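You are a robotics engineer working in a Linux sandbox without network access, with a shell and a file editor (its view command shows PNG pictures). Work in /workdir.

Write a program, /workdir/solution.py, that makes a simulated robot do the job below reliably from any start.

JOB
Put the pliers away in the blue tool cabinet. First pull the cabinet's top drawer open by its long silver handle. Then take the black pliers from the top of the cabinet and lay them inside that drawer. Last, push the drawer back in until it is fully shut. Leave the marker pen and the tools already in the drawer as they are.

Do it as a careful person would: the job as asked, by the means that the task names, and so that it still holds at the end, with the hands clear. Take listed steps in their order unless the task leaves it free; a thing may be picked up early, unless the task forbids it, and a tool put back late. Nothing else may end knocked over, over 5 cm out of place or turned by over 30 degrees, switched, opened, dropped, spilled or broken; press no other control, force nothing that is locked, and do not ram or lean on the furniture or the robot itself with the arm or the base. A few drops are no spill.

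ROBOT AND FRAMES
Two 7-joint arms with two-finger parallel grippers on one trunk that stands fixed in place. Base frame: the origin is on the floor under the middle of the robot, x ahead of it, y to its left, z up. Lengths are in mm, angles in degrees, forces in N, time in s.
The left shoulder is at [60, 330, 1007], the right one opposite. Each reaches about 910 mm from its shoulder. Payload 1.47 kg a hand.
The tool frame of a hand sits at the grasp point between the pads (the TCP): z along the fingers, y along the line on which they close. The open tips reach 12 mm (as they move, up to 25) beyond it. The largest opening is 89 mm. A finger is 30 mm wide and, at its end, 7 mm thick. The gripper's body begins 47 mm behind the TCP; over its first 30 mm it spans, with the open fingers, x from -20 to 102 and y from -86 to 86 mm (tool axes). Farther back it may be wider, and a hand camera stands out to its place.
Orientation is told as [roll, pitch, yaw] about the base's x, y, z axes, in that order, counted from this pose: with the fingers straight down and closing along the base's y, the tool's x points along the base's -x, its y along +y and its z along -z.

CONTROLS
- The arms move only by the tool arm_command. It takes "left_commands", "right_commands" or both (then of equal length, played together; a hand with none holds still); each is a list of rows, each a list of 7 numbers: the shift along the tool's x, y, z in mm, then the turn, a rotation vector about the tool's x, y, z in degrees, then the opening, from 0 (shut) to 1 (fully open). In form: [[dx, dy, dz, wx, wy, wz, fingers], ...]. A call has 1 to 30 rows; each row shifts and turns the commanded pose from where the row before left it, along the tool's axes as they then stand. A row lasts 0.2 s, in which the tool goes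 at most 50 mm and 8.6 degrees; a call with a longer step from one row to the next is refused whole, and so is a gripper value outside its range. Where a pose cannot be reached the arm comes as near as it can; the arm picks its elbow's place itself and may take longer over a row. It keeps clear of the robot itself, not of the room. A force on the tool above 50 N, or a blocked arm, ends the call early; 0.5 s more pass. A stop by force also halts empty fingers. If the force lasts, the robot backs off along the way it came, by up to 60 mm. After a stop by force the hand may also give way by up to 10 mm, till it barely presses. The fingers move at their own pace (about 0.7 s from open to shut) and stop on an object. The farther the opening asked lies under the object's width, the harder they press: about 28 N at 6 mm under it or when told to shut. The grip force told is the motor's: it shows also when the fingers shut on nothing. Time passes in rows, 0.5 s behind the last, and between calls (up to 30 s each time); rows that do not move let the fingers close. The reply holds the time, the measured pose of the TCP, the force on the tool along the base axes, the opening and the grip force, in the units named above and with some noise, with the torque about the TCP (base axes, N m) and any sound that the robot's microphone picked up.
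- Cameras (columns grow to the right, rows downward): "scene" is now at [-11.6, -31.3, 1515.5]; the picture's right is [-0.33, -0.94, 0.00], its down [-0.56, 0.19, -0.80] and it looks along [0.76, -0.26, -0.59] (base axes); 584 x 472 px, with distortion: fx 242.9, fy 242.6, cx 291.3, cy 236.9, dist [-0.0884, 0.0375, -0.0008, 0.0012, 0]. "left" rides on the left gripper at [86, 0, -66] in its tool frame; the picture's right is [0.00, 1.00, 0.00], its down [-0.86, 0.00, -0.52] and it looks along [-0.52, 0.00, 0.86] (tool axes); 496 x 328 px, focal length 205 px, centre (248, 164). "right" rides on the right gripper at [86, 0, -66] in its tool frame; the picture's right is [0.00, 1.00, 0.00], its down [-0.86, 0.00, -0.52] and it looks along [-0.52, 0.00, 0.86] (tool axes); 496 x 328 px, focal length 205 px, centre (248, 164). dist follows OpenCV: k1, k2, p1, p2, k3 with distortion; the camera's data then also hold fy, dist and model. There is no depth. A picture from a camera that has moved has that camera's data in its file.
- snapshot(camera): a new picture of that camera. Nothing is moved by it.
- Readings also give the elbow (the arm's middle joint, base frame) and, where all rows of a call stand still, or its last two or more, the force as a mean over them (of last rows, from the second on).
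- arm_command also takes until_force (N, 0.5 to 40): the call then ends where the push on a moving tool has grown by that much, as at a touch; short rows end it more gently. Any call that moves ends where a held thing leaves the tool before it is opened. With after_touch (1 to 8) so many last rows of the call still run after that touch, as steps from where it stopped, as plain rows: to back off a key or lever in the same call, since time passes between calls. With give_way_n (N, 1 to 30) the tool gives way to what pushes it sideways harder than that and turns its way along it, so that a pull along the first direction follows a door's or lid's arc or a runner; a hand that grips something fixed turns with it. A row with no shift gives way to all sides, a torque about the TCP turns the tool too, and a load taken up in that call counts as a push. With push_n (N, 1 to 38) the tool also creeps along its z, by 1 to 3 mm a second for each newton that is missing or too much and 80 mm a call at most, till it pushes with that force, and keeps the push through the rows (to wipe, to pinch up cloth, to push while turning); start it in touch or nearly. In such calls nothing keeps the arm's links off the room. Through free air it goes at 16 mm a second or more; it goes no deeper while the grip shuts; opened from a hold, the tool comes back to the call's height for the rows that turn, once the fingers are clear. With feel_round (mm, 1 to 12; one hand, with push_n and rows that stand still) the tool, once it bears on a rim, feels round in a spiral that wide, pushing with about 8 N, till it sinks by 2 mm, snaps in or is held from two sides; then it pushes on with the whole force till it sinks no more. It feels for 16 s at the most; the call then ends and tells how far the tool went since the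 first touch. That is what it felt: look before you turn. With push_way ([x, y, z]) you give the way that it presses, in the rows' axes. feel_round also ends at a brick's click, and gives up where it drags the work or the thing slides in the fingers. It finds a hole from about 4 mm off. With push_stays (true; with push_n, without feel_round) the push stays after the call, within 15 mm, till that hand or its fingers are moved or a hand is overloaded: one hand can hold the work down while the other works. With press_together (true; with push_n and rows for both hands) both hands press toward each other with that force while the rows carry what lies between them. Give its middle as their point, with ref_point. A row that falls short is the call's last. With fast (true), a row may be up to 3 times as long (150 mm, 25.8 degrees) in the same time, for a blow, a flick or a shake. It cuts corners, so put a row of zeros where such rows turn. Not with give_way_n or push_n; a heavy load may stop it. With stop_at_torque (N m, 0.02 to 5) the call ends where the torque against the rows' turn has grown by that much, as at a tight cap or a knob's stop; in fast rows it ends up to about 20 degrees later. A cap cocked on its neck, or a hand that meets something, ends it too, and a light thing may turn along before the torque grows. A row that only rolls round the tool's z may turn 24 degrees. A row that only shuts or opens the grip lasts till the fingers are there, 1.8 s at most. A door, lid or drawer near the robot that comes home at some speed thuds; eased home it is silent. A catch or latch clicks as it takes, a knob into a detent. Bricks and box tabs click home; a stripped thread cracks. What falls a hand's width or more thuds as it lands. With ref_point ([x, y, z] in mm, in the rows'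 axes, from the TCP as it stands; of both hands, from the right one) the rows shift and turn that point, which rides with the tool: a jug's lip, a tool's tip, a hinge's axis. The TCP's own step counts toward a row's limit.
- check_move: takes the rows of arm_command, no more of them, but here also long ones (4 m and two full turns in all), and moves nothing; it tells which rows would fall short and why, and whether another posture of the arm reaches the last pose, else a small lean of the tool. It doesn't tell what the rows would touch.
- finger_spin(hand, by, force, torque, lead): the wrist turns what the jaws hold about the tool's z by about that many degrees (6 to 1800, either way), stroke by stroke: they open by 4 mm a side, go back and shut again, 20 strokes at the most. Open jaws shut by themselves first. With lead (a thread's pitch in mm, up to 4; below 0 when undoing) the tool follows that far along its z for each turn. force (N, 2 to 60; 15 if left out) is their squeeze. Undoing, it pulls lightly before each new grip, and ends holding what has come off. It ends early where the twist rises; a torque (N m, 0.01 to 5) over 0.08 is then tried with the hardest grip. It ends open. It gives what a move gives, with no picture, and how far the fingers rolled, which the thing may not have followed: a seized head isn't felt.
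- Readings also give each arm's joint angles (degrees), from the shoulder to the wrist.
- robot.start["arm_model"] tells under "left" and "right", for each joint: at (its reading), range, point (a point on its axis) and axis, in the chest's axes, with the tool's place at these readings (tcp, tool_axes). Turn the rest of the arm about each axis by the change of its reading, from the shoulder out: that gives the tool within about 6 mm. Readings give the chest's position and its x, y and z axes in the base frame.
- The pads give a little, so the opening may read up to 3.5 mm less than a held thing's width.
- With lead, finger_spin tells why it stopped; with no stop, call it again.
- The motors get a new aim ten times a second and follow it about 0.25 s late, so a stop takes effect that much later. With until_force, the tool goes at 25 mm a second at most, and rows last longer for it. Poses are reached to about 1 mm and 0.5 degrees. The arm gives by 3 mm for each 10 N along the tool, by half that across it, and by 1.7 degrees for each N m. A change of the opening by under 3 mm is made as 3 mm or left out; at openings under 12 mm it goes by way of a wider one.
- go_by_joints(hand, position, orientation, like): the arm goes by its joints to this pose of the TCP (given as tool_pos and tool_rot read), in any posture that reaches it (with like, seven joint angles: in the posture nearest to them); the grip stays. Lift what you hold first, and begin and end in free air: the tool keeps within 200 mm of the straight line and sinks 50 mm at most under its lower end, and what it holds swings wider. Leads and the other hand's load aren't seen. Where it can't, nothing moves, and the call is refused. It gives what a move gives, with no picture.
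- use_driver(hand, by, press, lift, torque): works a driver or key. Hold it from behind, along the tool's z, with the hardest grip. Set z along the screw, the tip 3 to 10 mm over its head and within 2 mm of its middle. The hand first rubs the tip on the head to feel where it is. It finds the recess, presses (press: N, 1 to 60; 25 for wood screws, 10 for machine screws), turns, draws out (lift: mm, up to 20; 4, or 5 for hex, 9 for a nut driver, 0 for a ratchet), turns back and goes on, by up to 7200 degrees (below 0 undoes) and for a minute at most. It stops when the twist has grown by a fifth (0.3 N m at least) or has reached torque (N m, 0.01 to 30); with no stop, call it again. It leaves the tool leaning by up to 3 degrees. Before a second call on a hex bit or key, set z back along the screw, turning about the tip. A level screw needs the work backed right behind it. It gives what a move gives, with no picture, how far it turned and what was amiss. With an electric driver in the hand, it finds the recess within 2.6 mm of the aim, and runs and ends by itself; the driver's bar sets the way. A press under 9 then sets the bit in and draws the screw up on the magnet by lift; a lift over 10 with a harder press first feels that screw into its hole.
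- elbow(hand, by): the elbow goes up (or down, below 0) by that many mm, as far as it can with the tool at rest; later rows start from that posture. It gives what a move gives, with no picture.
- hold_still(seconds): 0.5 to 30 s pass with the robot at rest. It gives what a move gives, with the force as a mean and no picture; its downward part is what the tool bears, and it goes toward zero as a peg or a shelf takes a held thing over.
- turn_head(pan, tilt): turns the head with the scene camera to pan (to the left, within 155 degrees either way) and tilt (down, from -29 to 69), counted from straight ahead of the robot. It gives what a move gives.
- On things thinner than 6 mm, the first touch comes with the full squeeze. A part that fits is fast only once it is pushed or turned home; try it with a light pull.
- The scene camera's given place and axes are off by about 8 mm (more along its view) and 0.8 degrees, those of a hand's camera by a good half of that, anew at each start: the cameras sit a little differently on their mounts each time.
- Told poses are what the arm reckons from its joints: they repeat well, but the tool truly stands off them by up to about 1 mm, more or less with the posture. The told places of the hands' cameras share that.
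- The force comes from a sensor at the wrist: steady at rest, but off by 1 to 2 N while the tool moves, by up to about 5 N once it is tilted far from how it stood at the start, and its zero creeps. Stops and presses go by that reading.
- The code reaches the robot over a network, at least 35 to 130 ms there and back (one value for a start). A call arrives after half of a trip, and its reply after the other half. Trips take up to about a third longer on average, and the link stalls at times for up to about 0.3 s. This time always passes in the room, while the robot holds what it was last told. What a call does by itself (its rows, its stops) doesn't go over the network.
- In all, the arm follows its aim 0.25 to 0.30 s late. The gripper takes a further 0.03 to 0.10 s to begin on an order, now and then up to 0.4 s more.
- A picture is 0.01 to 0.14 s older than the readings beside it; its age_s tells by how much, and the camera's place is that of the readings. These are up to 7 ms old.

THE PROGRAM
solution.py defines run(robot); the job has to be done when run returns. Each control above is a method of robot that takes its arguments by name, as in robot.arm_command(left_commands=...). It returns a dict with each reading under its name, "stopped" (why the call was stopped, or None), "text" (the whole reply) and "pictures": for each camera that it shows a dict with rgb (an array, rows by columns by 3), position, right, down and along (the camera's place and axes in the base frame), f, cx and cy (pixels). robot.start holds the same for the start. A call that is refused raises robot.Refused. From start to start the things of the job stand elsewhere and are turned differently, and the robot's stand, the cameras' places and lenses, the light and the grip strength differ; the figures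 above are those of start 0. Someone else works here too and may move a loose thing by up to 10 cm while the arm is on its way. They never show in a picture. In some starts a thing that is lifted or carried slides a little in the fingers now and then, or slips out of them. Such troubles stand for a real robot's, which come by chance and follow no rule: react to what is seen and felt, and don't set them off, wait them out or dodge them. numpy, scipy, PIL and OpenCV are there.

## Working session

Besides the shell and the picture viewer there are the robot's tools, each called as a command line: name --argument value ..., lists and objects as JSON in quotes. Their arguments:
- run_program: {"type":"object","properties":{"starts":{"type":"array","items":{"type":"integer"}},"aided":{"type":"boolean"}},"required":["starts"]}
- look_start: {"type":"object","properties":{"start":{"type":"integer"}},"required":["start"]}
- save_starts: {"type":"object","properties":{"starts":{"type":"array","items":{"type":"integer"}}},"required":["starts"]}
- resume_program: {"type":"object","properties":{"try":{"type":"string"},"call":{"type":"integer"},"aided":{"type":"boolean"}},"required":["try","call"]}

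Start 0 reads:
time: 0.0
left_tool_pos: [383.2, 79.0, 1162.7]
left_tool_rot: [0.1, -0.1, 0.0]
left_force: [0.0, 0.0, 0.0]
left_torque: [0.0, 0.0, 0.0]
left_grip_width: 88.8
left_grip_force: 0.0
left_joint angles: [40.5, -10.6, -2.2, 95.9, -0.5, 94.6, -141.8]
left_elbow: [60.0, 333.0, 1304.8]
right_tool_pos: [221.0, -575.0, 1166.3]
right_tool_rot: [0.0, 0.0, 0.0]
right_force: [0.0, 0.0, 0.0]
right_torque: [0.0, 0.0, 0.0]
right_grip_width: 88.8
right_grip_force: 0.0
right_joint angles: [-41.4, -32.3, -9.4, 112.7, -5.1, 99.2, 129.8]
right_elbow: [-30.1, -261.9, 1281.9]
chest position: [-0.2, 0.1, 1007.2]
chest axes: [[1.0, -0.0002, 0.0], [0.0002, 1.0, 0.0], [0.0, 0.0, 1.0]]
head pan, tilt: [-19.1, 36.5]
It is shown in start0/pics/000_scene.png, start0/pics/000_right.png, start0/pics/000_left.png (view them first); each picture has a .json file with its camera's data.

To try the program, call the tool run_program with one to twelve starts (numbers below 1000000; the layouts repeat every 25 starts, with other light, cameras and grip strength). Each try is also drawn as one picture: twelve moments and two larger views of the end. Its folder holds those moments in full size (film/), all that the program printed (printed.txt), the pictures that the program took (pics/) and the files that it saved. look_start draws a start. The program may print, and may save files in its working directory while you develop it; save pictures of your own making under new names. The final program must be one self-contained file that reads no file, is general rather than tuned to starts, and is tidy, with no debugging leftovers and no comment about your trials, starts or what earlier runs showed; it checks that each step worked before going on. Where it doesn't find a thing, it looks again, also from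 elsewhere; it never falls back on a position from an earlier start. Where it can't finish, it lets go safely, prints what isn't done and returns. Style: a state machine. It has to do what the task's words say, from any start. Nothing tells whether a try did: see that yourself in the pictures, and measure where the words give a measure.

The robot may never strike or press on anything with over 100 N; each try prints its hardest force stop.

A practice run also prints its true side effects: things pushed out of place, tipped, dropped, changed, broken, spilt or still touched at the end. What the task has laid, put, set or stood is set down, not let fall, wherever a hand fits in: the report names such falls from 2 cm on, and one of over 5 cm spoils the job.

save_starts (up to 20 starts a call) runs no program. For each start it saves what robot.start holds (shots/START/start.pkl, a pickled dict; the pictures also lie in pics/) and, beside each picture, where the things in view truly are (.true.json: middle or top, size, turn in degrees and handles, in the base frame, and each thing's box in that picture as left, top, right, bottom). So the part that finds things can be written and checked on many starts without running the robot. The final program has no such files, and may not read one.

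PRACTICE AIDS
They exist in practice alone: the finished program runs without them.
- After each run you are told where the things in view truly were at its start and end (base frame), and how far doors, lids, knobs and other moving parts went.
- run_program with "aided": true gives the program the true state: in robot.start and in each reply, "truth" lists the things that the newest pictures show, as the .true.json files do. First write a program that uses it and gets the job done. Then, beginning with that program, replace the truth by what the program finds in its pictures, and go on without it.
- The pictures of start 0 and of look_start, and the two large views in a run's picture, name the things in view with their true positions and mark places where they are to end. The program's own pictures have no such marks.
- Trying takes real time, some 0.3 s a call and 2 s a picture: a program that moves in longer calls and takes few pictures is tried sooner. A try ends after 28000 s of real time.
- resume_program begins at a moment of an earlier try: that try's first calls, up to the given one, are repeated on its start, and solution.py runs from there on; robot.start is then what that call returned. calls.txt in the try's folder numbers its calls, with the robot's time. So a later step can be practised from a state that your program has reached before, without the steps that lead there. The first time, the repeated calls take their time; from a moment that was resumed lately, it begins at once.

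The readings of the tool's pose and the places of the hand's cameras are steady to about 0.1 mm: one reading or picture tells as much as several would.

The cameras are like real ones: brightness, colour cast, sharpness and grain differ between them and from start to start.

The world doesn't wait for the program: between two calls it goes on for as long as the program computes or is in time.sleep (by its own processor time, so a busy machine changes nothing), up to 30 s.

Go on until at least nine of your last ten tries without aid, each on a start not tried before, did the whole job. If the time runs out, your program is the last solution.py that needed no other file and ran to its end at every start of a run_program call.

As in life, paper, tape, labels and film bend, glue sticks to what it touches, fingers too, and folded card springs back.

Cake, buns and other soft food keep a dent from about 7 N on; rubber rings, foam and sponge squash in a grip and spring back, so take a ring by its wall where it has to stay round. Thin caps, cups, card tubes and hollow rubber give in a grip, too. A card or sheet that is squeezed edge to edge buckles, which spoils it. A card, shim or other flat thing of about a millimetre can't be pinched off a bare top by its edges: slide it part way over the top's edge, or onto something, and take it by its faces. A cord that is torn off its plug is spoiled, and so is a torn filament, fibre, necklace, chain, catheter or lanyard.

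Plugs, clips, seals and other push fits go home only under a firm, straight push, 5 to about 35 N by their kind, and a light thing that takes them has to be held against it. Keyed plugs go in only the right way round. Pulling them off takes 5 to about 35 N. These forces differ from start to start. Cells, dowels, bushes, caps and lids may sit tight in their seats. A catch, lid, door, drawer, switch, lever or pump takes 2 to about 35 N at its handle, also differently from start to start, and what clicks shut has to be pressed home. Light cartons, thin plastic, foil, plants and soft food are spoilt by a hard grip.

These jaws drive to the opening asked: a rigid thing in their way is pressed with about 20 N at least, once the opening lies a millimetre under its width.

```bash
cd /workdir; ls -laR . | head -50; cat start0/pics/*.json; nproc; python3 -c "import cv2, scipy, numpy; print(cv2.__version__, scipy.__version__, numpy.__version__)"
```

```text
.:
total 16
drwxr-xr-x  4 agent agent 4096 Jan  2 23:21 .
drwxr-xr-x 22 root  root  4096 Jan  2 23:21 ..
drwxr-xr-x  2 agent agent 4096 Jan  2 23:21 pics
drwxr-xr-x  3 agent agent 4096 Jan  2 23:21 start0

./pics:
total 8
drwxr-xr-x 2 agent agent 4096 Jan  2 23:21 .
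drwxr-xr-x 4 agent agent 4096 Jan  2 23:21 ..

./start0:
total 12
drwxr-xr-x 3 agent agent 4096 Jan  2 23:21 .
drwxr-xr-x 4 agent agent 4096 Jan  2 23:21 ..
drwxr-xr-x 2 agent agent 4096 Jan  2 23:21 pics

./start0/pics:
total 804
drwxr-xr-x 2 agent agent   4096 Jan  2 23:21 .
drwxr-xr-x 3 agent agent   4096 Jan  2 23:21 ..
-rw-r--r-- 1 agent agent    192 Jan  1  1970 000_left.json
-rw-r--r-- 1 agent agent 220939 Jan  1  1970 000_left.png
-rw-r--r-- 1 agent agent    195 Jan  1  1970 000_right.json
-rw-r--r-- 1 agent agent 178014 Jan  1  1970 000_right.png
-rw-r--r-- 1 agent agent    276 Jan  1  1970 000_scene.json
-rw-r--r-- 1 agent agent 397398 Jan  1  1970 000_scene.png
{"position": [296.4, 79.4, 1228.6], "right": [0.0019, 1.0, 0.0019], "down": [0.8548, -0.0027, 0.5191], "along": [0.5191, 0.0006, -0.8548], "f": 204.7, "cx": 248.0, "cy": 164.0, "age_s": 0.046}{"position": [134.5, -575.9, 1232.4], "right": [0.0014, 1.0, 0.0004], "down": [0.8556, -0.0015, 0.5177], "along": [0.5177, -0.0004, -0.8556], "f": 204.7, "cx": 248.0, "cy": 164.0, "age_s": 0.024}{"position": [-11.6, -31.3, 1515.5], "right": [-0.3276, -0.9448, 0.0], "down": [-0.5614, 0.1947, -0.8043], "along": [0.7599, -0.2635, -0.5942], "f": 242.9, "cx": 291.3, "cy": 236.9, "fy": 242.6, "dist": [-0.0884, 0.0375, -0.0008, 0.0012, 0], "model": "radial", "age_s": 0.053}2
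4.12.0 1.16.1 2.3.5
```

View /workdir/start0/pics/000_scene.png

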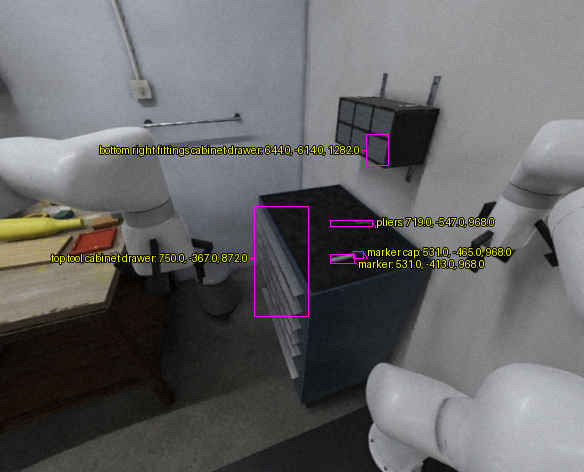

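View /workdir/start0/pics/000_right.png

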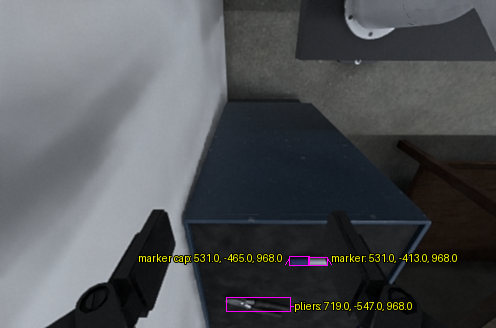

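View /workdir/start0/pics/000_left.png

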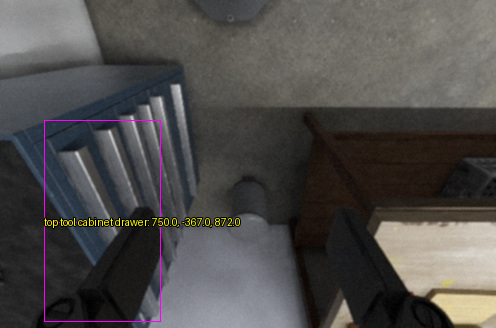

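save_starts --starts '[0,1,2,3,4,5,6,7,8,9,10,11,12,13,14,15,16,17,18,19]'

```text
shots/0: start.pkl, pics/000_scene.true.json, pics/000_right.true.json, pics/000_left.true.json
shots/1: start.pkl, pics/000_scene.true.json, pics/000_right.true.json, pics/000_left.true.json
shots/2: start.pkl, pics/000_scene.true.json, pics/000_right.true.json, pics/000_left.true.json
shots/3: start.pkl, pics/000_scene.true.json, pics/000_right.true.json, pics/000_left.true.json
shots/4: start.pkl, pics/000_scene.true.json, pics/000_right.true.json, pics/000_left.true.json
shots/5: start.pkl, pics/000_scene.true.json, pics/000_right.true.json, pics/000_left.true.json
shots/6: start.pkl, pics/000_scene.true.json, pics/000_right.true.json, pics/000_left.true.json
shots/7: start.pkl, pics/000_scene.true.json, pics/000_right.true.json, pics/000_left.true.json
shots/8: start.pkl, pics/000_scene.true.json, pics/000_right.true.json, pics/000_left.true.json
shots/9: start.pkl, pics/000_scene.true.json, pics/000_right.true.json, pics/000_left.true.json
shots/10: start.pkl, pics/000_scene.true.json, pics/000_right.true.json, pics/000_left.true.json
shots/11: start.pkl, pics/000_scene.true.json, pics/000_right.true.json, pics/000_left.true.json
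shots/12: start.pkl, pics/000_scene.true.json, pics/000_right.true.json, pics/000_left.true.json
shots/13: start.pkl, pics/000_scene.true.json, pics/000_right.true.json, pics/000_left.true.json
shots/14: start.pkl, pics/000_scene.true.json, pics/000_right.true.json, pics/000_left.true.json
shots/15: start.pkl, pics/000_scene.true.json, pics/000_right.true.json, pics/000_left.true.json
shots/16: start.pkl, pics/000_scene.true.json, pics/000_right.true.json, pics/000_left.true.json
shots/17: start.pkl, pics/000_scene.true.json, pics/000_right.true.json, pics/000_left.true.json
shots/18: start.pkl, pics/000_scene.true.json, pics/000_right.true.json, pics/000_left.true.json
shots/19: start.pkl, pics/000_scene.true.json, pics/000_right.true.json, pics/000_left.true.json
```

```bash
cd /workdir; ls shots/0/pics; cat shots/0/pics/*.true.json; python3 -c "
import pickle,pprint
d=pickle.load(open('shots/0/start.pkl','rb'))
for k,v in d.items():
    if k=='pictures':
        for c,p in v.items(): print(c,{a:(b if a!='rgb' else b.shape) for a,b in p.items()})
    else: print(k,':',v)
"
```

```text
000_left.json
000_left.png
000_left.true.json
000_right.json
000_right.png
000_right.true.json
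000_scene.json
000_scene.png
000_scene.true.json
{"time_s": 0.0, "things": [{"name": "top tool cabinet drawer", "centre": [750.0, -367.0, 872.0], "handles": [[750.0, -204.0, 912.0]], "moves": "slides", "axis": [0.0, 1.0, 0.0], "now": 0.0, "shut_open": [0.0, 375.0], "box": [44, 120, 160, 321]}, {"name": "pliers", "centre": [719.0, -547.0, 968.0], "size": [173.0, 40.0, 16.0], "yaw": -115.0, "tilt": 1, "foot_top_z": [958.0, 977.0], "handles": [[743.0, -513.0, 967.0]]}, {"name": "marker cap", "centre": [531.0, -465.0, 968.0], "size": [17.0, 17.0, 39.0], "yaw": 0.0, "tilt": 90, "foot_top_z": [958.0, 978.0]}, {"name": "marker", "centre": [531.0, -413.0, 968.0], "size": [16.0, 16.0, 106.0], "yaw": 0.0, "tilt": 90, "foot_top_z": [959.0, 978.0]}, {"name": "bottom right fittings cabinet drawer", "centre": [644.0, -614.0, 1282.0], "handles": [[644.0, -531.0, 1298.0]], "moves": "slides", "axis": [0.0, 1.0, 0.0], "now": 0.0, "shut_open": [0.0, 125.0]}]}{"time_s": 0.0, "things": [{"name": "top tool cabinet drawer", "centre": [750.0, -367.0, 872.0], "handles": [[750.0, -204.0, 912.0]], "moves": "slides", "axis": [0.0, 1.0, 0.0], "now": 0.0, "shut_open": [0.0, 375.0]}, {"name": "pliers", "centre": [719.0, -547.0, 968.0], "size": [173.0, 40.0, 16.0], "yaw": -115.0, "tilt": 1, "foot_top_z": [958.0, 977.0], "handles": [[743.0, -513.0, 967.0]], "box": [226, 297, 290, 311]}, {"name": "marker cap", "centre": [531.0, -465.0, 968.0], "size": [17.0, 17.0, 39.0], "yaw": 0.0, "tilt": 90, "foot_top_z": [958.0, 978.0], "box": [289, 256, 309, 265]}, {"name": "marker", "centre": [531.0, -413.0, 968.0], "size": [16.0, 16.0, 106.0], "yaw": 0.0, "tilt": 90, "foot_top_z": [959.0, 978.0], "box": [308, 257, 327, 265]}, {"name": "bottom right fittings cabinet drawer", "centre": [644.0, -614.0, 1282.0], "handles":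 [[644.0, -531.0, 1298.0]], "moves": "slides", "axis": [0.0, 1.0, 0.0], "now": 0.0, "shut_open": [0.0, 125.0]}]}{"time_s": 0.0, "things": [{"name": "top tool cabinet drawer", "centre": [750.0, -367.0, 872.0], "handles": [[750.0, -204.0, 912.0]], "moves": "slides", "axis": [0.0, 1.0, 0.0], "now": 0.0, "shut_open": [0.0, 375.0], "box": [254, 206, 308, 316]}, {"name": "pliers", "centre": [719.0, -547.0, 968.0], "size": [173.0, 40.0, 16.0], "yaw": -115.0, "tilt": 1, "foot_top_z": [958.0, 977.0], "handles": [[743.0, -513.0, 967.0]], "box": [330, 220, 372, 226]}, {"name": "marker cap", "centre": [531.0, -465.0, 968.0], "size": [17.0, 17.0, 39.0], "yaw": 0.0, "tilt": 90, "foot_top_z": [958.0, 978.0], "box": [353, 251, 363, 258]}, {"name": "marker", "centre": [531.0, -413.0, 968.0], "size": [16.0, 16.0, 106.0], "yaw": 0.0, "tilt": 90, "foot_top_z": [959.0, 978.0], "box": [330, 254, 354, 263]}, {"name": "bottom right fittings cabinet drawer", "centre": [644.0, -614.0, 1282.0], "handles": [[644.0, -531.0, 1298.0]], "moves": "slides", "axis": [0.0, 1.0, 0.0], "now": 0.0, "shut_open": [0.0, 125.0], "box": [366, 134, 388, 165]}]}stopped : None
text : time: 0.0
left_tool_pos: [383.2, 79.0, 1162.7]
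left_tool_rot: [0.1, -0.1, 0.0]
left_force: [0.0, 0.0, 0.0]
left_torque: [0.0, 0.0, 0.0]
left_grip_width: 88.8
left_grip_force: 0.0
left_joint angles: [40.5, -10.6, -2.2, 95.9, -0.5, 94.6, -141.8]
left_elbow: [60.0, 333.0, 1304.8]
right_tool_pos: [221.0, -575.0, 1166.3]
right_tool_rot: [0.0, 0.0, 0.0]
right_force: [0.0, 0.0, 0.0]
right_torque: [0.0, 0.0, 0.0]
right_grip_width: 88.8
right_grip_force: 0.0
right_joint angles: [-41.4, -32.3, -9.4, 112.7, -5.1, 99.2, 129.8]
right_elbow: [-30.1, -261.9, 1281.9]
chest position: [-0.2, 0.1, 1007.2]
chest axes: [[1.0, -0.0002, 0.0], [0.0002, 1.0, 0.0], [0.0, 0.0, 1.0]]
head pan, tilt: [-19.1, 36.5]
time : 0.0
left_tool_pos : [383.2, 79.0, 1162.7]
left_tool_rot : [0.1, -0.1, 0.0]
left_force : [0.0, 0.0, 0.0]
left_torque : [0.0, 0.0, 0.0]
left_grip_width : 88.8
left_grip_force : 0.0
left_joint angles : [40.5, -10.6, -2.2, 95.9, -0.5, 94.6, -141.8]
left_elbow : [60.0, 333.0, 1304.8]
right_tool_pos : [221.0, -575.0, 1166.3]
right_tool_rot : [0.0, 0.0, 0.0]
right_force : [0.0, 0.0, 0.0]
right_torque : [0.0, 0.0, 0.0]
right_grip_width : 88.8
right_grip_force : 0.0
right_joint angles : [-41.4, -32.3, -9.4, 112.7, -5.1, 99.2, 129.8]
right_elbow : [-30.1, -261.9, 1281.9]
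chest position : [-0.2, 0.1, 1007.2]
chest axes : [[1.0, -0.0002, 0.0], [0.0002, 1.0, 0.0], [0.0, 0.0, 1.0]]
head pan, tilt : [-19.1, 36.5]
scene {'position': array([ -11.6,  -31.3, 1515.5]), 'right': array([-0.3276, -0.9448,  0.    ]), 'down': array([-0.5614,  0.1947, -0.8043]), 'along': array([ 0.7599, -0.2635, -0.5942]), 'f': 242.9, 'cx': 291.3, 'cy': 236.9, 'fy': 242.6, 'dist': array([-0.0884,  0.0375, -0.0008,  0.0012,  0.    ]), 'model': 'radial', 'age_s': 0.053, 'rgb': (472, 584, 3)}
right {'position': array([ 134.5, -575.9, 1232.4]), 'right': array([1.4e-03, 1.0e+00, 4.0e-04]), 'down': array([ 0.8556, -0.0015,  0.5177]), 'along': array([ 5.177e-01, -4.000e-04, -8.556e-01]), 'f': 204.7, 'cx': 248.0, 'cy': 164.0, 'age_s': 0.024, 'rgb': (328, 496, 3)}
left {'position': array([ 296.4,   79.4, 1228.6]), 'right': array([0.0019, 1.    , 0.0019]), 'down': array([ 0.8548, -0.0027,  0.5191]), 'along': array([ 5.191e-01,  6.000e-04, -8.548e-01]), 'f': 204.7, 'cx': 248.0, 'cy': 164.0, 'age_s': 0.046, 'rgb': (328, 496, 3)}
arm_model : {'left': {'at': [40.49, -10.56, -2.23, 95.94, -0.51, 94.6, -141.75], 'range': [[-175.0, 175.0], [-116.0, 118.0], [-175.0, 175.0], [-3.0, 181.0], [-175.0, 175.0], [-95.0, 178.0], [-175.0, 175.0]], 'point': [[60.0, 330.0, 0.0], [60.0, 330.0, 0.0], [19.2, 364.9, 288.0], [59.7, 332.9, 297.7], [323.2, 125.8, 402.4], [323.2, 125.8, 402.4], [383.0, 78.9, 305.5]], 'axis': [[0.0, 0.0, -1.0], [0.6493, 0.7605, 0.0], [0.1394, -0.119, -0.9831], [0.6198, 0.7848, -0.0071], [-0.7826, 0.6173, -0.0804], [0.6192, 0.7852, 0.0017], [-0.0013, -0.0012, 1.0]], 'slides': [False, False, False, False, False, False, False], 'tcp': [383.2, 79.0, 155.7], 'tool_axes': [[-1.0, 0.0002, -0.0013], [0.0002, 1.0, 0.0012], [0.0013, 0.0012, -1.0]]}, 'right': {'at': [-41.44, -32.31, -9.43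, 112.74, -5.12, 99.18, 129.76], 'range': [[-175.0, 175.0], [-116.0, 118.0], [-175.0, 175.0], [-3.0, 181.0], [-175.0, 175.0], [-95.0, 178.0], [-175.0, 175.0]], 'point': [[60.0, -330.0, 0.0], [60.0, -330.0, 0.0], [-57.4, -226.4, 247.6], [-30.3, -261.8, 275.3], [172.8, -516.6, 406.2], [172.8, -516.6, 406.2], [221.3, -575.1, 309.2]], 'axis': [[0.0, 0.0, 1.0], [0.6618, 0.7497, 0.0], [-0.4007, 0.3537, 0.8452], [0.7567, 0.6479, 0.0876], [0.6313, -0.7589, 0.1596], [0.7688, 0.6395, -0.0006], [-0.0004, -0.0004, -1.0]], 'slides': [False, False, False, False, False, False, False], 'tcp': [221.3, -575.2, 159.4], 'tool_axes': [[-1.0, 0.0001, 0.0004], [0.0001, 1.0, -0.0004], [-0.0004, -0.0004, -1.0]]}}
```

```bash
cd /workdir; mkdir -p dev; cat > dev/mont.py <<'E'
import sys,cv2,numpy as np
def mont(files,cols,out,scale=1,gamma=1,labels=None):
    ims=[]
    for i,f in enumerate(files):
        im=cv2.imread(f) if isinstance(f,str) else f
        if gamma!=1: im=(255*(im/255.)**gamma).astype(np.uint8)
        im=cv2.resize(im,None,fx=scale,fy=scale,interpolation=cv2.INTER_AREA if scale<1 else cv2.INTER_CUBIC)
        if labels: cv2.putText(im,str(labels[i]),(5,20),0,0.6,(0,255,255),2)
        ims.append(im)
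    h=max(i.shape[0] for i in ims);w=max(i.shape[1] for i in ims)
    rows=(len(ims)+cols-1)//cols
    M=np.zeros((rows*h,cols*w,3),np.uint8)
    for i,im in enumerate(ims):
        M[i//cols*h:i//cols*h+im.shape[0],i%cols*w:i%cols*w+im.shape[1]]=im
    cv2.imwrite(out,M)
E
cd dev; python3 -c "
from mont import *
mont([f'../shots/{i}/pics/000_scene.png' for i in range(12)],4,'m1.png',0.8,0.8,list(range(12)))
mont([f'../shots/{i}/pics/000_scene.png' for i in range(12,20)],4,'m2.png',0.8,0.8,list(range(12,20)))
"
```

```text
(no output)
```

View /workdir/dev/m1.png

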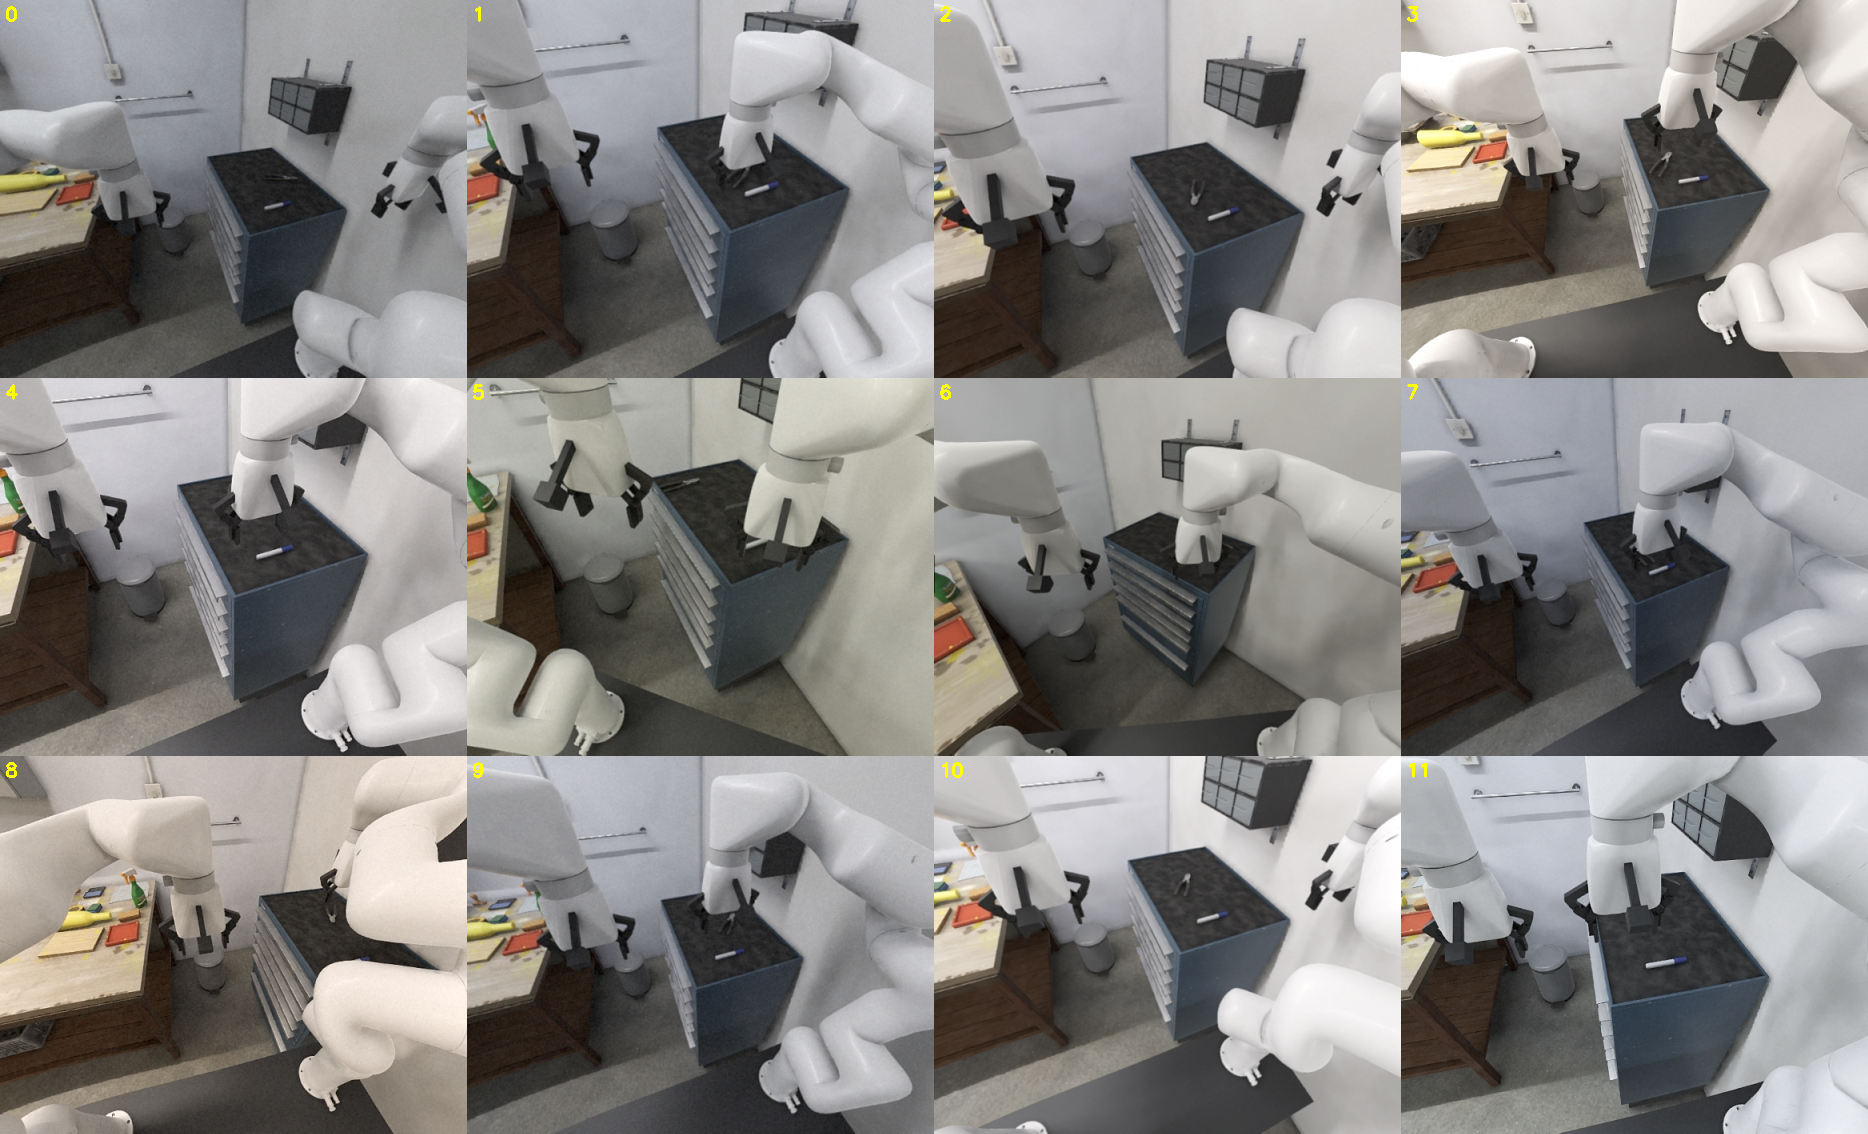

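```bash
cd /workdir; cat > dev/tab.py <<'E'
import pickle,json,glob,numpy as np
for s in range(20):
    d=pickle.load(open(f'shots/{s}/start.pkl','rb'))
    T={}
    for f in glob.glob(f'shots/{s}/pics/*.true.json'):
        for t in json.load(open(f))['things']: T[t['name']]=t
    dr=T.get('top tool cabinet drawer');p=T.get('pliers');m=T.get('marker')
    a=np.array(dr['axis']);h=np.array(dr['handles'][0]);u=np.array([a[1],-a[0],0])
    loc=lambda x:np.round([(np.array(x)-h)@u,(np.array(x)-h)@a,x[2]-h[2]])
    yaw=np.degrees(np.arctan2(u[1],u[0]))
    print(s,'H',h,'yaw %.1f'%yaw,'open',dr['shut_open'],dr['now'],'| pl',p and (p['centre'],loc(p['centre']),p['yaw'],p['size'],loc(p['handles'][0])-loc(p['centre'])),'| mk',m and (loc(m['centre']),m['yaw']))
    print('     L',d['left_tool_pos'],d['left_tool_rot'],'R',d['right_tool_pos'],d['right_tool_rot'],d['head pan, tilt'],d['chest position'],[k for k in T if k not in('top tool cabinet drawer','pliers','marker','marker cap')], d['pictures']['scene']['f'],d['pictures']['right']['f'], d['pictures']['right'].get('dist'))
E
python3 dev/tab.py
```

```text
0 H [ 750. -204.  912.] yaw -0.0 open [0.0, 375.0] 0.0 | pl ([719.0, -547.0, 968.0], array([ -31., -343.,   56.]), -115.0, [173.0, 40.0, 16.0], array([24., 34., -1.])) | mk (array([-219., -209.,   56.]), 0.0)
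     L [383.2, 79.0, 1162.7] [0.1, -0.1, 0.0] R [221.0, -575.0, 1166.3] [0.0, 0.0, 0.0] [-19.1, 36.5] [-0.2, 0.1, 1007.2] ['bottom right fittings cabinet drawer'] 242.9 204.7 None
1 H [ 700. -254.  912.] yaw -0.0 open [0.0, 375.0] 0.0 | pl ([581.0, -463.0, 968.0], array([-119., -209.,   56.]), -60.0, [173.0, 40.0, 16.0], array([-14.,  39.,  -1.])) | mk (array([-219., -209.,   56.]), 0.0)
     L [387.7, 57.7, 1235.0] [0.0, -0.2, 0.1] R [357.5, -294.1, 1159.9] [0.1, -0.1, 0.0] [-23.6, 40.6] [-0.1, -0.1, 1007.0] [] 321.5 204.7 None
2 H [ 700. -254.  912.] yaw -0.0 open [0.0, 375.0] 0.0 | pl ([641.0, -444.0, 968.0], array([ -59., -190.,   56.]), 142.0, [173.0, 40.0, 16.0], array([ 27., -30.,  -1.])) | mk (array([-219., -209.,   56.]), 0.0)
     L [314.8, 58.8, 1259.7] [0.0, 0.0, -0.1] R [211.8, -581.4, 1179.1] [0.0, 0.0, 0.0] [-24.1, 35.4] [0.2, 0.1, 1007.1] ['bottom right fittings cabinet drawer', 'top right fittings cabinet drawer'] 289.5 204.7 None
3 H [ 700. -154.  912.] yaw -0.0 open [0.0, 375.0] 0.0 | pl ([600.0, -291.0, 968.0], array([-100., -137.,   56.]), -41.0, [173.0, 40.0, 16.0], array([-26.,  33.,  -1.])) | mk (array([-219., -209.,   56.]), 0.0)
     L [375.9, 109.9, 1159.7] [0.0, 0.0, 0.0] R [336.9, -199.8, 1258.6] [0.1, -0.1, 0.0] [-12.6, 46.4] [0.1, -0.1, 1006.9] ['bottom right fittings cabinet drawer'] 242.7 204.7 None
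4 H [ 700. -154.  912.] yaw -0.0 open [0.0, 375.0] 0.0 | pl ([870.0, -380.0, 968.0], array([ 170., -226.,   56.]), 152.0, [173.0, 40.0, 16.0], array([ 32., -26.,  -1.])) | mk (array([-219., -209.,   56.]), 0.0)
     L [382.6, 84.4, 1215.0] [0.0, 0.0, 0.0] R [323.2, -221.4, 1205.8] [0.0, 0.0, 0.0] [-21.7, 45.2] [-0.0, -0.0, 1007.1] ['bottom right fittings cabinet drawer'] 321.2 204.7 None
5 H [639. 351. 912.] yaw 45.0 open [0.0, 375.0] 0.0 | pl ([887.0, 414.0, 968.0], array([ 221., -131.,   56.]), -44.0, [173.0, 40.0, 16.0], array([ 6., 40., -1.])) | mk (array([-220., -210.,   56.]), 45.0)
     L [271.5, 282.7, 1261.8] [0.1, -0.1, 0.2] R [320.3, 15.7, 1206.6] [0.1, -0.1, -0.1] [18.8, 45.8] [0.1, 0.1, 1007.1] [] 321.4 204.7 None
6 H [710.  68. 912.] yaw 45.0 open [0.0, 375.0] 0.0 | pl ([917.0, -173.0, 968.0], array([ -24., -318.,   56.]), 23.0, [173.0, 40.0, 16.0], array([-35.,  22.,  -1.])) | mk (array([-220., -210.,   56.]), 45.0)
     L [336.4, 200.4, 1203.8] [0.0, 0.1, 0.1] R [378.5, -100.4, 1183.7] [0.0, 0.0, 0.0] [-4.5, 38.7] [0.1, 0.2, 1006.9] [] 251.0 204.7 None
7 H [ 700. -204.  912.] yaw -0.0 open [0.0, 375.0] 0.0 | pl ([618.0, -396.0, 968.0], array([ -82., -192.,   56.]), 7.0, [173.0, 40.0, 16.0], array([-41.,   3.,  -1.])) | mk (array([-219., -209.,   56.]), 0.0)
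     L [381.8, 85.9, 1179.2] [0.0, 0.0, -0.1] R [298.0, -253.9, 1204.0] [0.1, 0.0, 0.0] [-25.9, 40.8] [0.0, 0.1, 1007.1] [] 245.6 204.7 None
8 H [ 550. -354.  912.] yaw -0.0 open [0.0, 375.0] 0.0 | pl ([643.0, -674.0, 968.0], array([  93., -320.,   56.]), 148.0, [173.0, 40.0, 16.0], array([ 31., -28.,  -1.])) | mk (array([-219., -209.,   56.]), 0.0)
     L [318.7, -31.4, 1194.3] [0.0, 0.0, 0.0] R [379.8, -434.1, 1228.2] [0.0, -0.1, 0.0] [-13.6, 42.6] [0.1, -0.2, 1007.3] [] 239.2 204.7 None
9 H [ 700. -104.  912.] yaw -0.0 open [0.0, 375.0] 0.0 | pl ([681.0, -422.0, 968.0], array([ -19., -318.,   56.]), -41.0, [173.0, 40.0, 16.0], array([-26.,  33.,  -1.])) | mk (array([-219., -209.,   56.]), 0.0)
     L [309.8, 79.8, 1244.8] [0.1, 0.0, 0.0] R [334.0, -204.8, 1245.9] [0.1, -0.1, 0.0] [-19.2, 40.9] [-0.0, -0.0, 1007.1] ['bottom right fittings cabinet drawer', 'top right fittings cabinet drawer'] 243.4 204.7 None
10 H [ 700. -204.  912.] yaw -0.0 open [0.0, 375.0] 0.0 | pl ([717.0, -424.0, 968.0], array([  17., -220.,   56.]), -37.0, [173.0, 40.0, 16.0], array([-28.,  31.,  -1.])) | mk (array([-219., -209.,   56.]), 0.0)
     L [316.1, 52.9, 1242.8] [-0.1, -0.1, 0.0] R [227.2, -571.2, 1188.0] [0.0, 0.0, 0.0] [-21.8, 48.4] [0.1, -0.0, 1007.0] ['bottom right fittings cabinet drawer', 'top right fittings cabinet drawer'] 273.6 204.7 None
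11 H [700.  -4. 912.] yaw -0.0 open [0.0, 375.0] 0.0 | pl ([800.0, -137.0, 968.0], array([ 100., -133.,   56.]), -93.0, [173.0, 40.0, 16.0], array([10., 40., -1.])) | mk (array([-219., -209.,   56.]), 0.0)
     L [356.8, 161.5, 1204.7] [-0.1, 0.0, 0.0] R [312.8, -70.4, 1255.0] [0.0, 0.0, -0.1] [-11.8, 42.1] [0.1, -0.1, 1007.1] ['bottom right fittings cabinet drawer'] 317.5 204.7 None
12 H [ 700. -154.  912.] yaw -0.0 open [0.0, 375.0] 0.0 | pl ([665.0, -311.0, 968.0], array([ -35., -157.,   56.]), -49.0, [173.0, 40.0, 16.0], array([-21.,  35.,  -1.])) | mk (array([-219., -209.,   56.]), 0.0)
     L [383.4, 79.6, 1158.0] [0.0, 0.0, 0.0] R [322.5, -222.1, 1234.8] [0.1, -0.1, 0.0] [-16.9, 39.7] [-0.1, -0.0, 1007.0] ['bottom right fittings cabinet drawer'] 259.7 204.7 None
13 H [ 700. -204.  912.] yaw -0.0 open [0.0, 375.0] 0.0 | pl ([813.0, -385.0, 968.0], array([ 113., -181.,   56.]), 33.0, [173.0, 40.0, 16.0], array([-38., -16.,  -1.])) | mk (array([-219., -209.,   56.]), 0.0)
     L [385.6, 65.4, 1207.6] [0.0, 0.0, -0.2] R [403.6, -308.2, 1187.1] [0.0, 0.0, 0.0] [-22.6, 47.0] [0.1, 0.1, 1007.1] ['bottom right fittings cabinet drawer'] 251.6 204.7 None
14 H [ 700. -104.  912.] yaw -0.0 open [0.0, 375.0] 0.0 | pl ([793.0, -413.0, 968.0], array([  93., -309.,   56.]), -32.0, [173.0, 40.0, 16.0], array([-31.,  27.,  -1.])) | mk (array([-219., -209.,   56.]), 0.0)
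     L [306.0, 95.0, 1246.2] [0.0, 0.0, 0.0] R [323.8, -220.6, 1170.3] [0.0, 0.0, -0.1] [-15.6, 37.2] [0.1, 0.1, 1006.9] [] 229.2 204.7 None
15 H [ 700. -204.  912.] yaw -0.0 open [0.0, 375.0] 0.0 | pl ([792.0, -335.0, 968.0], array([  92., -131.,   56.]), 46.0, [173.0, 40.0, 16.0], array([-33., -24.,  -1.])) | mk (array([-219., -209.,   56.]), 0.0)
     L [318.2, 38.8, 1253.3] [0.0, 0.0, 0.0] R [330.4, -211.4, 1247.7] [0.1, -0.1, 0.0] [-24.3, 35.6] [0.1, -0.2, 1007.1] [] 269.8 204.7 None
16 H [ 700. -104.  912.] yaw -0.0 open [0.0, 375.0] 0.0 | pl ([745.0, -322.0, 968.0], array([  45., -218.,   56.]), -164.0, [173.0, 40.0, 16.0], array([41.,  4., -1.])) | mk (array([-219., -209.,   56.]), 0.0)
     L [361.9, 150.3, 1216.2] [-0.1, 0.1, -0.1] R [359.6, -154.6, 1242.8] [0.0, 0.0, 0.0] [-20.2, 43.1] [-0.2, -0.0, 1007.0] ['bottom right fittings cabinet drawer', 'top right fittings cabinet drawer'] 285.0 204.7 None
17 H [ 700. -204.  912.] yaw -0.0 open [0.0, 375.0] 0.0 | pl ([695.0, -535.0, 968.0], array([  -5., -331.,   56.]), -170.0, [173.0, 40.0, 16.0], array([41.,  0., -1.])) | mk (array([-219., -209.,   56.]), 0.0)
     L [313.2, 66.6, 1251.0] [0.1, 0.0, -0.1] R [218.5, -576.7, 1200.9] [0.1, 0.0, 0.0] [-21.4, 42.6] [0.1, -0.0, 1007.2] ['bottom right fittings cabinet drawer', 'top right fittings cabinet drawer'] 245.2 204.7 None
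18 H [639. 351. 912.] yaw 45.0 open [0.0, 375.0] 0.0 | pl ([648.0, 181.0, 968.0], array([-114., -127.,   56.]), 85.0, [173.0, 40.0, 16.0], array([-37., -21.,  -1.])) | mk None
     L [363.4, 510.6, 1195.0] [0.1, 0.0, 0.0] R [344.7, -403.0, 1194.8] [0.1, 0.0, 0.0] [13.2, 50.5] [0.0, 0.1, 1007.1] [] 261.5 204.7 None
19 H [ 700. -204.  912.] yaw -0.0 open [0.0, 375.0] 0.0 | pl ([758.0, -332.0, 968.0], array([  58., -128.,   56.]), 11.0, [173.0, 40.0, 16.0], array([-41.,  -1.,  -1.])) | mk (array([-219., -209.,   56.]), 0.0)
     L [385.8, 66.4, 1174.9] [0.0, 0.0, 0.0] R [234.8, -566.0, 1158.0] [0.0, 0.0, 0.0] [-22.1, 38.5] [-0.1, -0.0, 1007.1] ['bottom right fittings cabinet drawer', 'top right fittings cabinet drawer'] 310.2 204.7 None
```

View /workdir/dev/m2.png

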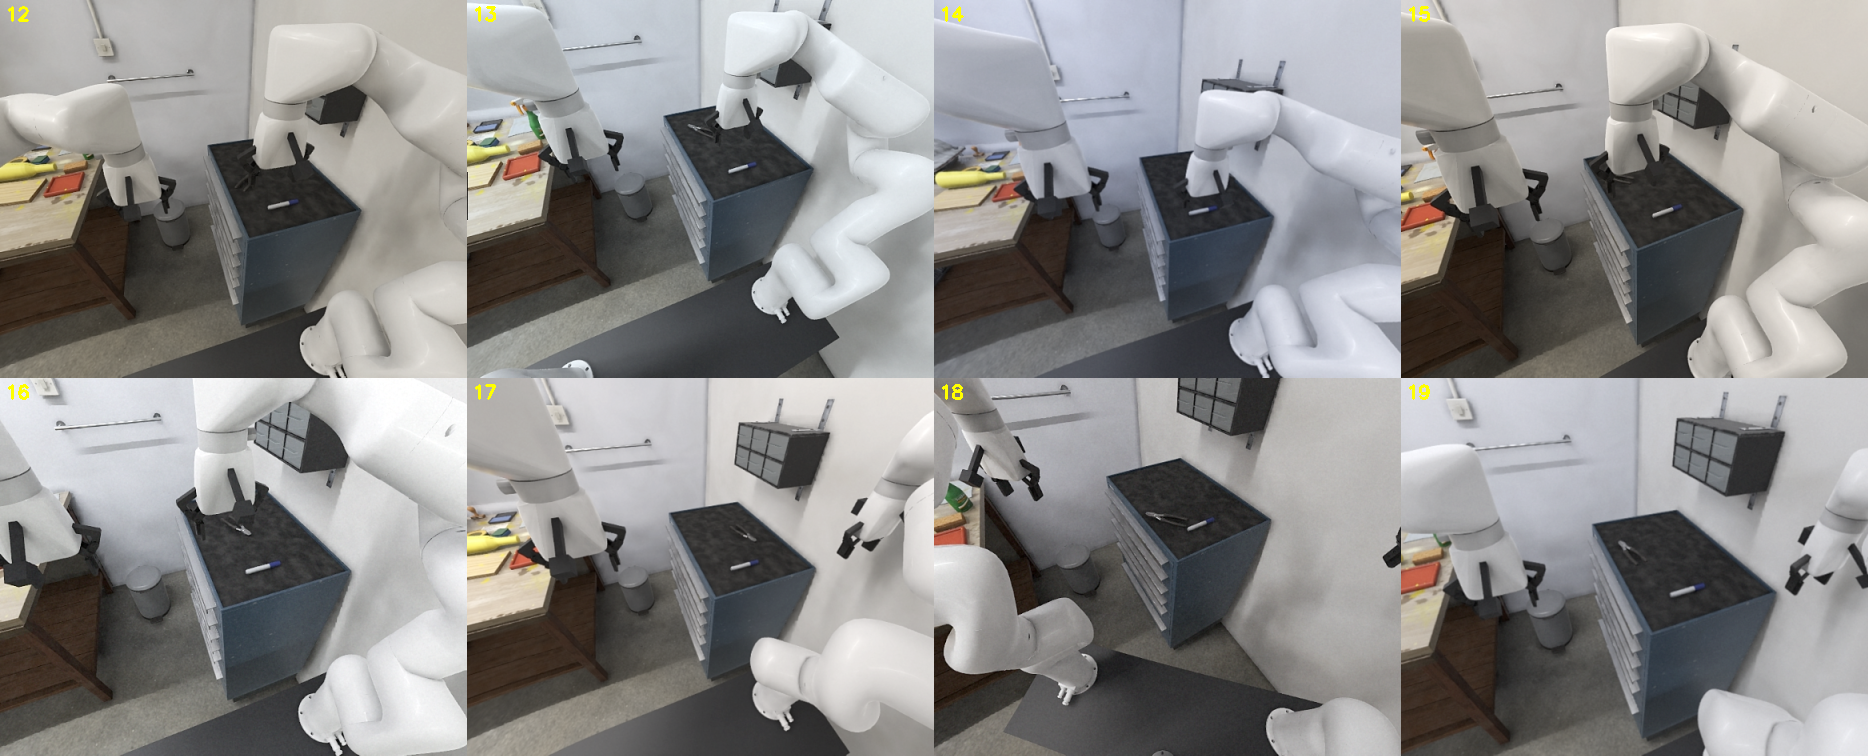

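save_starts --starts '[20,21,22,23,24,25,26,27,28,29,30,31,32,33,34,35,36,37,38,39]'

```text
shots/20: start.pkl, pics/000_scene.true.json, pics/000_right.true.json, pics/000_left.true.json
shots/21: start.pkl, pics/000_scene.true.json, pics/000_right.true.json, pics/000_left.true.json
shots/22: start.pkl, pics/000_scene.true.json, pics/000_right.true.json, pics/000_left.true.json
shots/23: start.pkl, pics/000_scene.true.json, pics/000_right.true.json, pics/000_left.true.json
shots/24: start.pkl, pics/000_scene.true.json, pics/000_right.true.json, pics/000_left.true.json
shots/25: start.pkl, pics/000_scene.true.json, pics/000_right.true.json, pics/000_left.true.json
shots/26: start.pkl, pics/000_scene.true.json, pics/000_right.true.json, pics/000_left.true.json
shots/27: start.pkl, pics/000_scene.true.json, pics/000_right.true.json, pics/000_left.true.json
shots/28: start.pkl, pics/000_scene.true.json, pics/000_right.true.json, pics/000_left.true.json
shots/29: start.pkl, pics/000_scene.true.json, pics/000_right.true.json, pics/000_left.true.json
shots/30: start.pkl, pics/000_scene.true.json, pics/000_right.true.json, pics/000_left.true.json
shots/31: start.pkl, pics/000_scene.true.json, pics/000_right.true.json, pics/000_left.true.json
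shots/32: start.pkl, pics/000_scene.true.json, pics/000_right.true.json, pics/000_left.true.json
shots/33: start.pkl, pics/000_scene.true.json, pics/000_right.true.json, pics/000_left.true.json
shots/34: start.pkl, pics/000_scene.true.json, pics/000_right.true.json, pics/000_left.true.json
shots/35: start.pkl, pics/000_scene.true.json, pics/000_right.true.json, pics/000_left.true.json
shots/36: start.pkl, pics/000_scene.true.json, pics/000_right.true.json, pics/000_left.true.json
shots/37: start.pkl, pics/000_scene.true.json, pics/000_right.true.json, pics/000_left.true.json
shots/38: start.pkl, pics/000_scene.true.json, pics/000_right.true.json, pics/000_left.true.json
shots/39: start.pkl, pics/000_scene.true.json, pics/000_right.true.json, pics/000_left.true.json
```

```bash
cd /workdir; sed -i 's/range(20)/range(20,34)/' dev/tab.py; python3 dev/tab.py; cd dev; python3 -c "
from mont import *
mont([f'../shots/{i}/pics/000_scene.png' for i in range(20,28)],4,'m2.png',0.8,0.8,list(range(20,28)))
mont([f'../shots/{i}/pics/000_{c}.png' for i,c in [(0,'left'),(11,'left'),(11,'right'),(5,'left')]],2,'m1.png',2,0.7)
"
```

```text
20 H [ 700. -154.  912.] yaw -0.0 open [0.0, 375.0] 0.0 | pl ([610.0, -481.0, 968.0], array([ -90., -327.,   56.]), -41.0, [173.0, 40.0, 16.0], array([-26.,  33.,  -1.])) | mk (array([-219., -209.,   56.]), 0.0)
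     L [373.1, 118.9, 1205.2] [0.0, -0.1, 0.0] R [314.1, -232.9, 1201.3] [0.0, 0.0, 0.0] [-20.3, 44.8] [-0.2, -0.1, 1007.1] ['bottom right fittings cabinet drawer'] 314.2 204.7 None
21 H [ 700. -204.  912.] yaw -0.0 open [0.0, 375.0] 0.0 | pl ([740.0, -406.0, 968.0], array([  40., -202.,   56.]), 159.0, [173.0, 40.0, 16.0], array([ 35., -21.,  -1.])) | mk (array([-219., -209.,   56.]), 0.0)
     L [379.0, 97.9, 1168.7] [0.0, 0.0, -0.1] R [229.6, -569.8, 1215.4] [0.0, 0.0, 0.0] [-20.0, 37.1] [-0.0, 0.0, 1007.1] ['bottom right fittings cabinet drawer', 'top right fittings cabinet drawer'] 273.9 204.7 None
22 H [ 700. -104.  912.] yaw -0.0 open [0.0, 375.0] 0.0 | pl ([641.0, -336.0, 968.0], array([ -59., -232.,   56.]), 18.0, [173.0, 40.0, 16.0], array([-41.,  -6.,  -1.])) | mk (array([-219., -209.,   56.]), 0.0)
     L [370.5, 127.6, 1173.8] [0.0, 0.0, 0.0] R [333.4, -205.1, 1195.0] [0.0, 0.0, 0.0] [-20.1, 40.8] [-0.2, -0.0, 1006.9] [] 248.8 204.7 None
23 H [639. 422. 912.] yaw 45.0 open [0.0, 375.0] 0.0 | pl ([715.0, 199.0, 968.0], array([-104., -212.,   56.]), 13.0, [173.0, 40.0, 16.0], array([-32.,  28.,  -1.])) | mk None
     L [295.9, 356.0, 1233.1] [0.0, 0.0, 0.1] R [344.8, -403.0, 1184.5] [0.0, 0.0, -0.1] [19.1, 49.8] [0.0, 0.0, 1007.0] [] 264.6 204.7 None
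24 H [ 700. -104.  912.] yaw -0.0 open [0.0, 375.0] 0.0 | pl ([733.0, -377.0, 968.0], array([  33., -273.,   56.]), -82.0, [173.0, 40.0, 16.0], array([ 2., 41., -1.])) | mk (array([-219., -209.,   56.]), 0.0)
     L [310.3, 79.9, 1255.0] [0.0, 0.0, 0.0] R [344.0, -187.2, 1171.6] [0.0, 0.0, -0.1] [-11.2, 40.9] [-0.2, -0.0, 1007.0] [] 237.0 204.7 None
25 H [ 750. -204.  912.] yaw -0.0 open [0.0, 375.0] 0.0 | pl ([719.0, -547.0, 968.0], array([ -31., -343.,   56.]), -115.0, [173.0, 40.0, 16.0], array([24., 34., -1.])) | mk (array([-219., -209.,   56.]), 0.0)
     L [458.8, 62.4, 1199.2] [0.1, 0.0, 0.0] R [329.7, -211.0, 1249.9] [0.2, -0.1, -0.1] [-15.4, 49.4] [0.1, 0.0, 1007.2] [] 259.0 204.7 None
26 H [ 700. -254.  912.] yaw -0.0 open [0.0, 375.0] 0.0 | pl ([581.0, -463.0, 968.0], array([-119., -209.,   56.]), -60.0, [173.0, 40.0, 16.0], array([-14.,  39.,  -1.])) | mk (array([-219., -209.,   56.]), 0.0)
     L [319.8, 11.5, 1252.8] [0.0, 0.0, -0.1] R [208.1, -583.2, 1188.2] [-0.1, 0.1, -0.1] [-21.0, 44.3] [0.1, 0.0, 1007.0] ['bottom right fittings cabinet drawer', 'top right fittings cabinet drawer'] 243.4 204.7 None
27 H [ 700. -254.  912.] yaw -0.0 open [0.0, 375.0] 0.0 | pl ([641.0, -444.0, 968.0], array([ -59., -190.,   56.]), 142.0, [173.0, 40.0, 16.0], array([ 27., -30.,  -1.])) | mk (array([-219., -209.,   56.]), 0.0)
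     L [318.3, 36.4, 1212.5] [0.0, 0.0, 0.0] R [342.6, -311.6, 1184.3] [0.1, 0.0, -0.1] [-10.5, 52.4] [-0.1, 0.1, 1006.9] ['bottom right fittings cabinet drawer'] 247.2 204.7 None
28 H [ 700. -154.  912.] yaw -0.0 open [0.0, 375.0] 0.0 | pl ([600.0, -291.0, 968.0], array([-100., -137.,   56.]), -41.0, [173.0, 40.0, 16.0], array([-26.,  33.,  -1.])) | mk (array([-219., -209.,   56.]), 0.0)
     L [379.9, 95.7, 1224.9] [0.0, 0.0, 0.0] R [248.5, -554.7, 1165.2] [0.1, -0.1, -0.1] [-17.8, 47.7] [-0.2, 0.1, 1007.1] ['bottom right fittings cabinet drawer', 'top right fittings cabinet drawer'] 286.6 204.7 None
29 H [ 700. -154.  912.] yaw -0.0 open [0.0, 375.0] 0.0 | pl ([870.0, -380.0, 968.0], array([ 170., -226.,   56.]), 152.0, [173.0, 40.0, 16.0], array([ 32., -26.,  -1.])) | mk (array([-219., -209.,   56.]), 0.0)
     L [311.9, 73.5, 1255.0] [0.0, -0.1, 0.0] R [322.8, -221.8, 1199.8] [0.0, 0.0, 0.0] [-20.2, 37.9] [0.1, 0.1, 1007.1] [] 308.8 204.7 None
30 H [639. 351. 912.] yaw 45.0 open [0.0, 375.0] 0.0 | pl ([887.0, 414.0, 968.0], array([ 221., -131.,   56.]), -44.0, [173.0, 40.0, 16.0], array([ 6., 40., -1.])) | mk None
     L [255.8, 385.6, 1242.1] [0.0, 0.0, 0.1] R [344.6, -402.3, 1179.2] [0.3, -0.1, 0.0] [20.8, 39.0] [0.1, -0.0, 1006.8] [] 320.8 204.7 None
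31 H [710.  68. 912.] yaw 45.0 open [0.0, 375.0] 0.0 | pl ([917.0, -173.0, 968.0], array([ -24., -318.,   56.]), 23.0, [173.0, 40.0, 16.0], array([-35.,  22.,  -1.])) | mk (array([-220., -210.,   56.]), 45.0)
     L [338.5, 198.1, 1159.8] [0.0, -0.1, 0.0] R [375.5, -110.8, 1202.0] [0.0, 0.0, -0.1] [5.8, 36.7] [0.1, -0.0, 1007.0] [] 269.9 204.7 None
32 H [ 700. -204.  912.] yaw -0.0 open [0.0, 375.0] 0.0 | pl ([618.0, -396.0, 968.0], array([ -82., -192.,   56.]), 7.0, [173.0, 40.0, 16.0], array([-41.,   3.,  -1.])) | mk (array([-219., -209.,   56.]), 0.0)
     L [385.5, 68.2, 1214.2] [0.0, 0.1, -0.2] R [297.4, -254.4, 1244.1] [0.0, 0.0, 0.0] [-21.6, 39.0] [0.1, -0.1, 1007.0] [] 237.2 204.7 None
33 H [ 550. -354.  912.] yaw -0.0 open [0.0, 375.0] 0.0 | pl ([643.0, -674.0, 968.0], array([  93., -320.,   56.]), 148.0, [173.0, 40.0, 16.0], array([ 30., -28.,  -1.])) | mk (array([-220., -209.,   56.]), 0.0)
     L [319.7, -8.8, 1197.4] [0.0, 0.0, -0.1] R [406.8, -490.4, 1153.8] [-0.2, -0.1, 0.0] [-22.4, 42.7] [0.1, 0.0, 1007.1] ['top right fittings cabinet drawer', 'top middle fittings cabinet drawer', 'bottom left fittings cabinet drawer', 'second tool cabinet drawer', 'top left fittings cabinet drawer'] 292.6 204.7 None
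```

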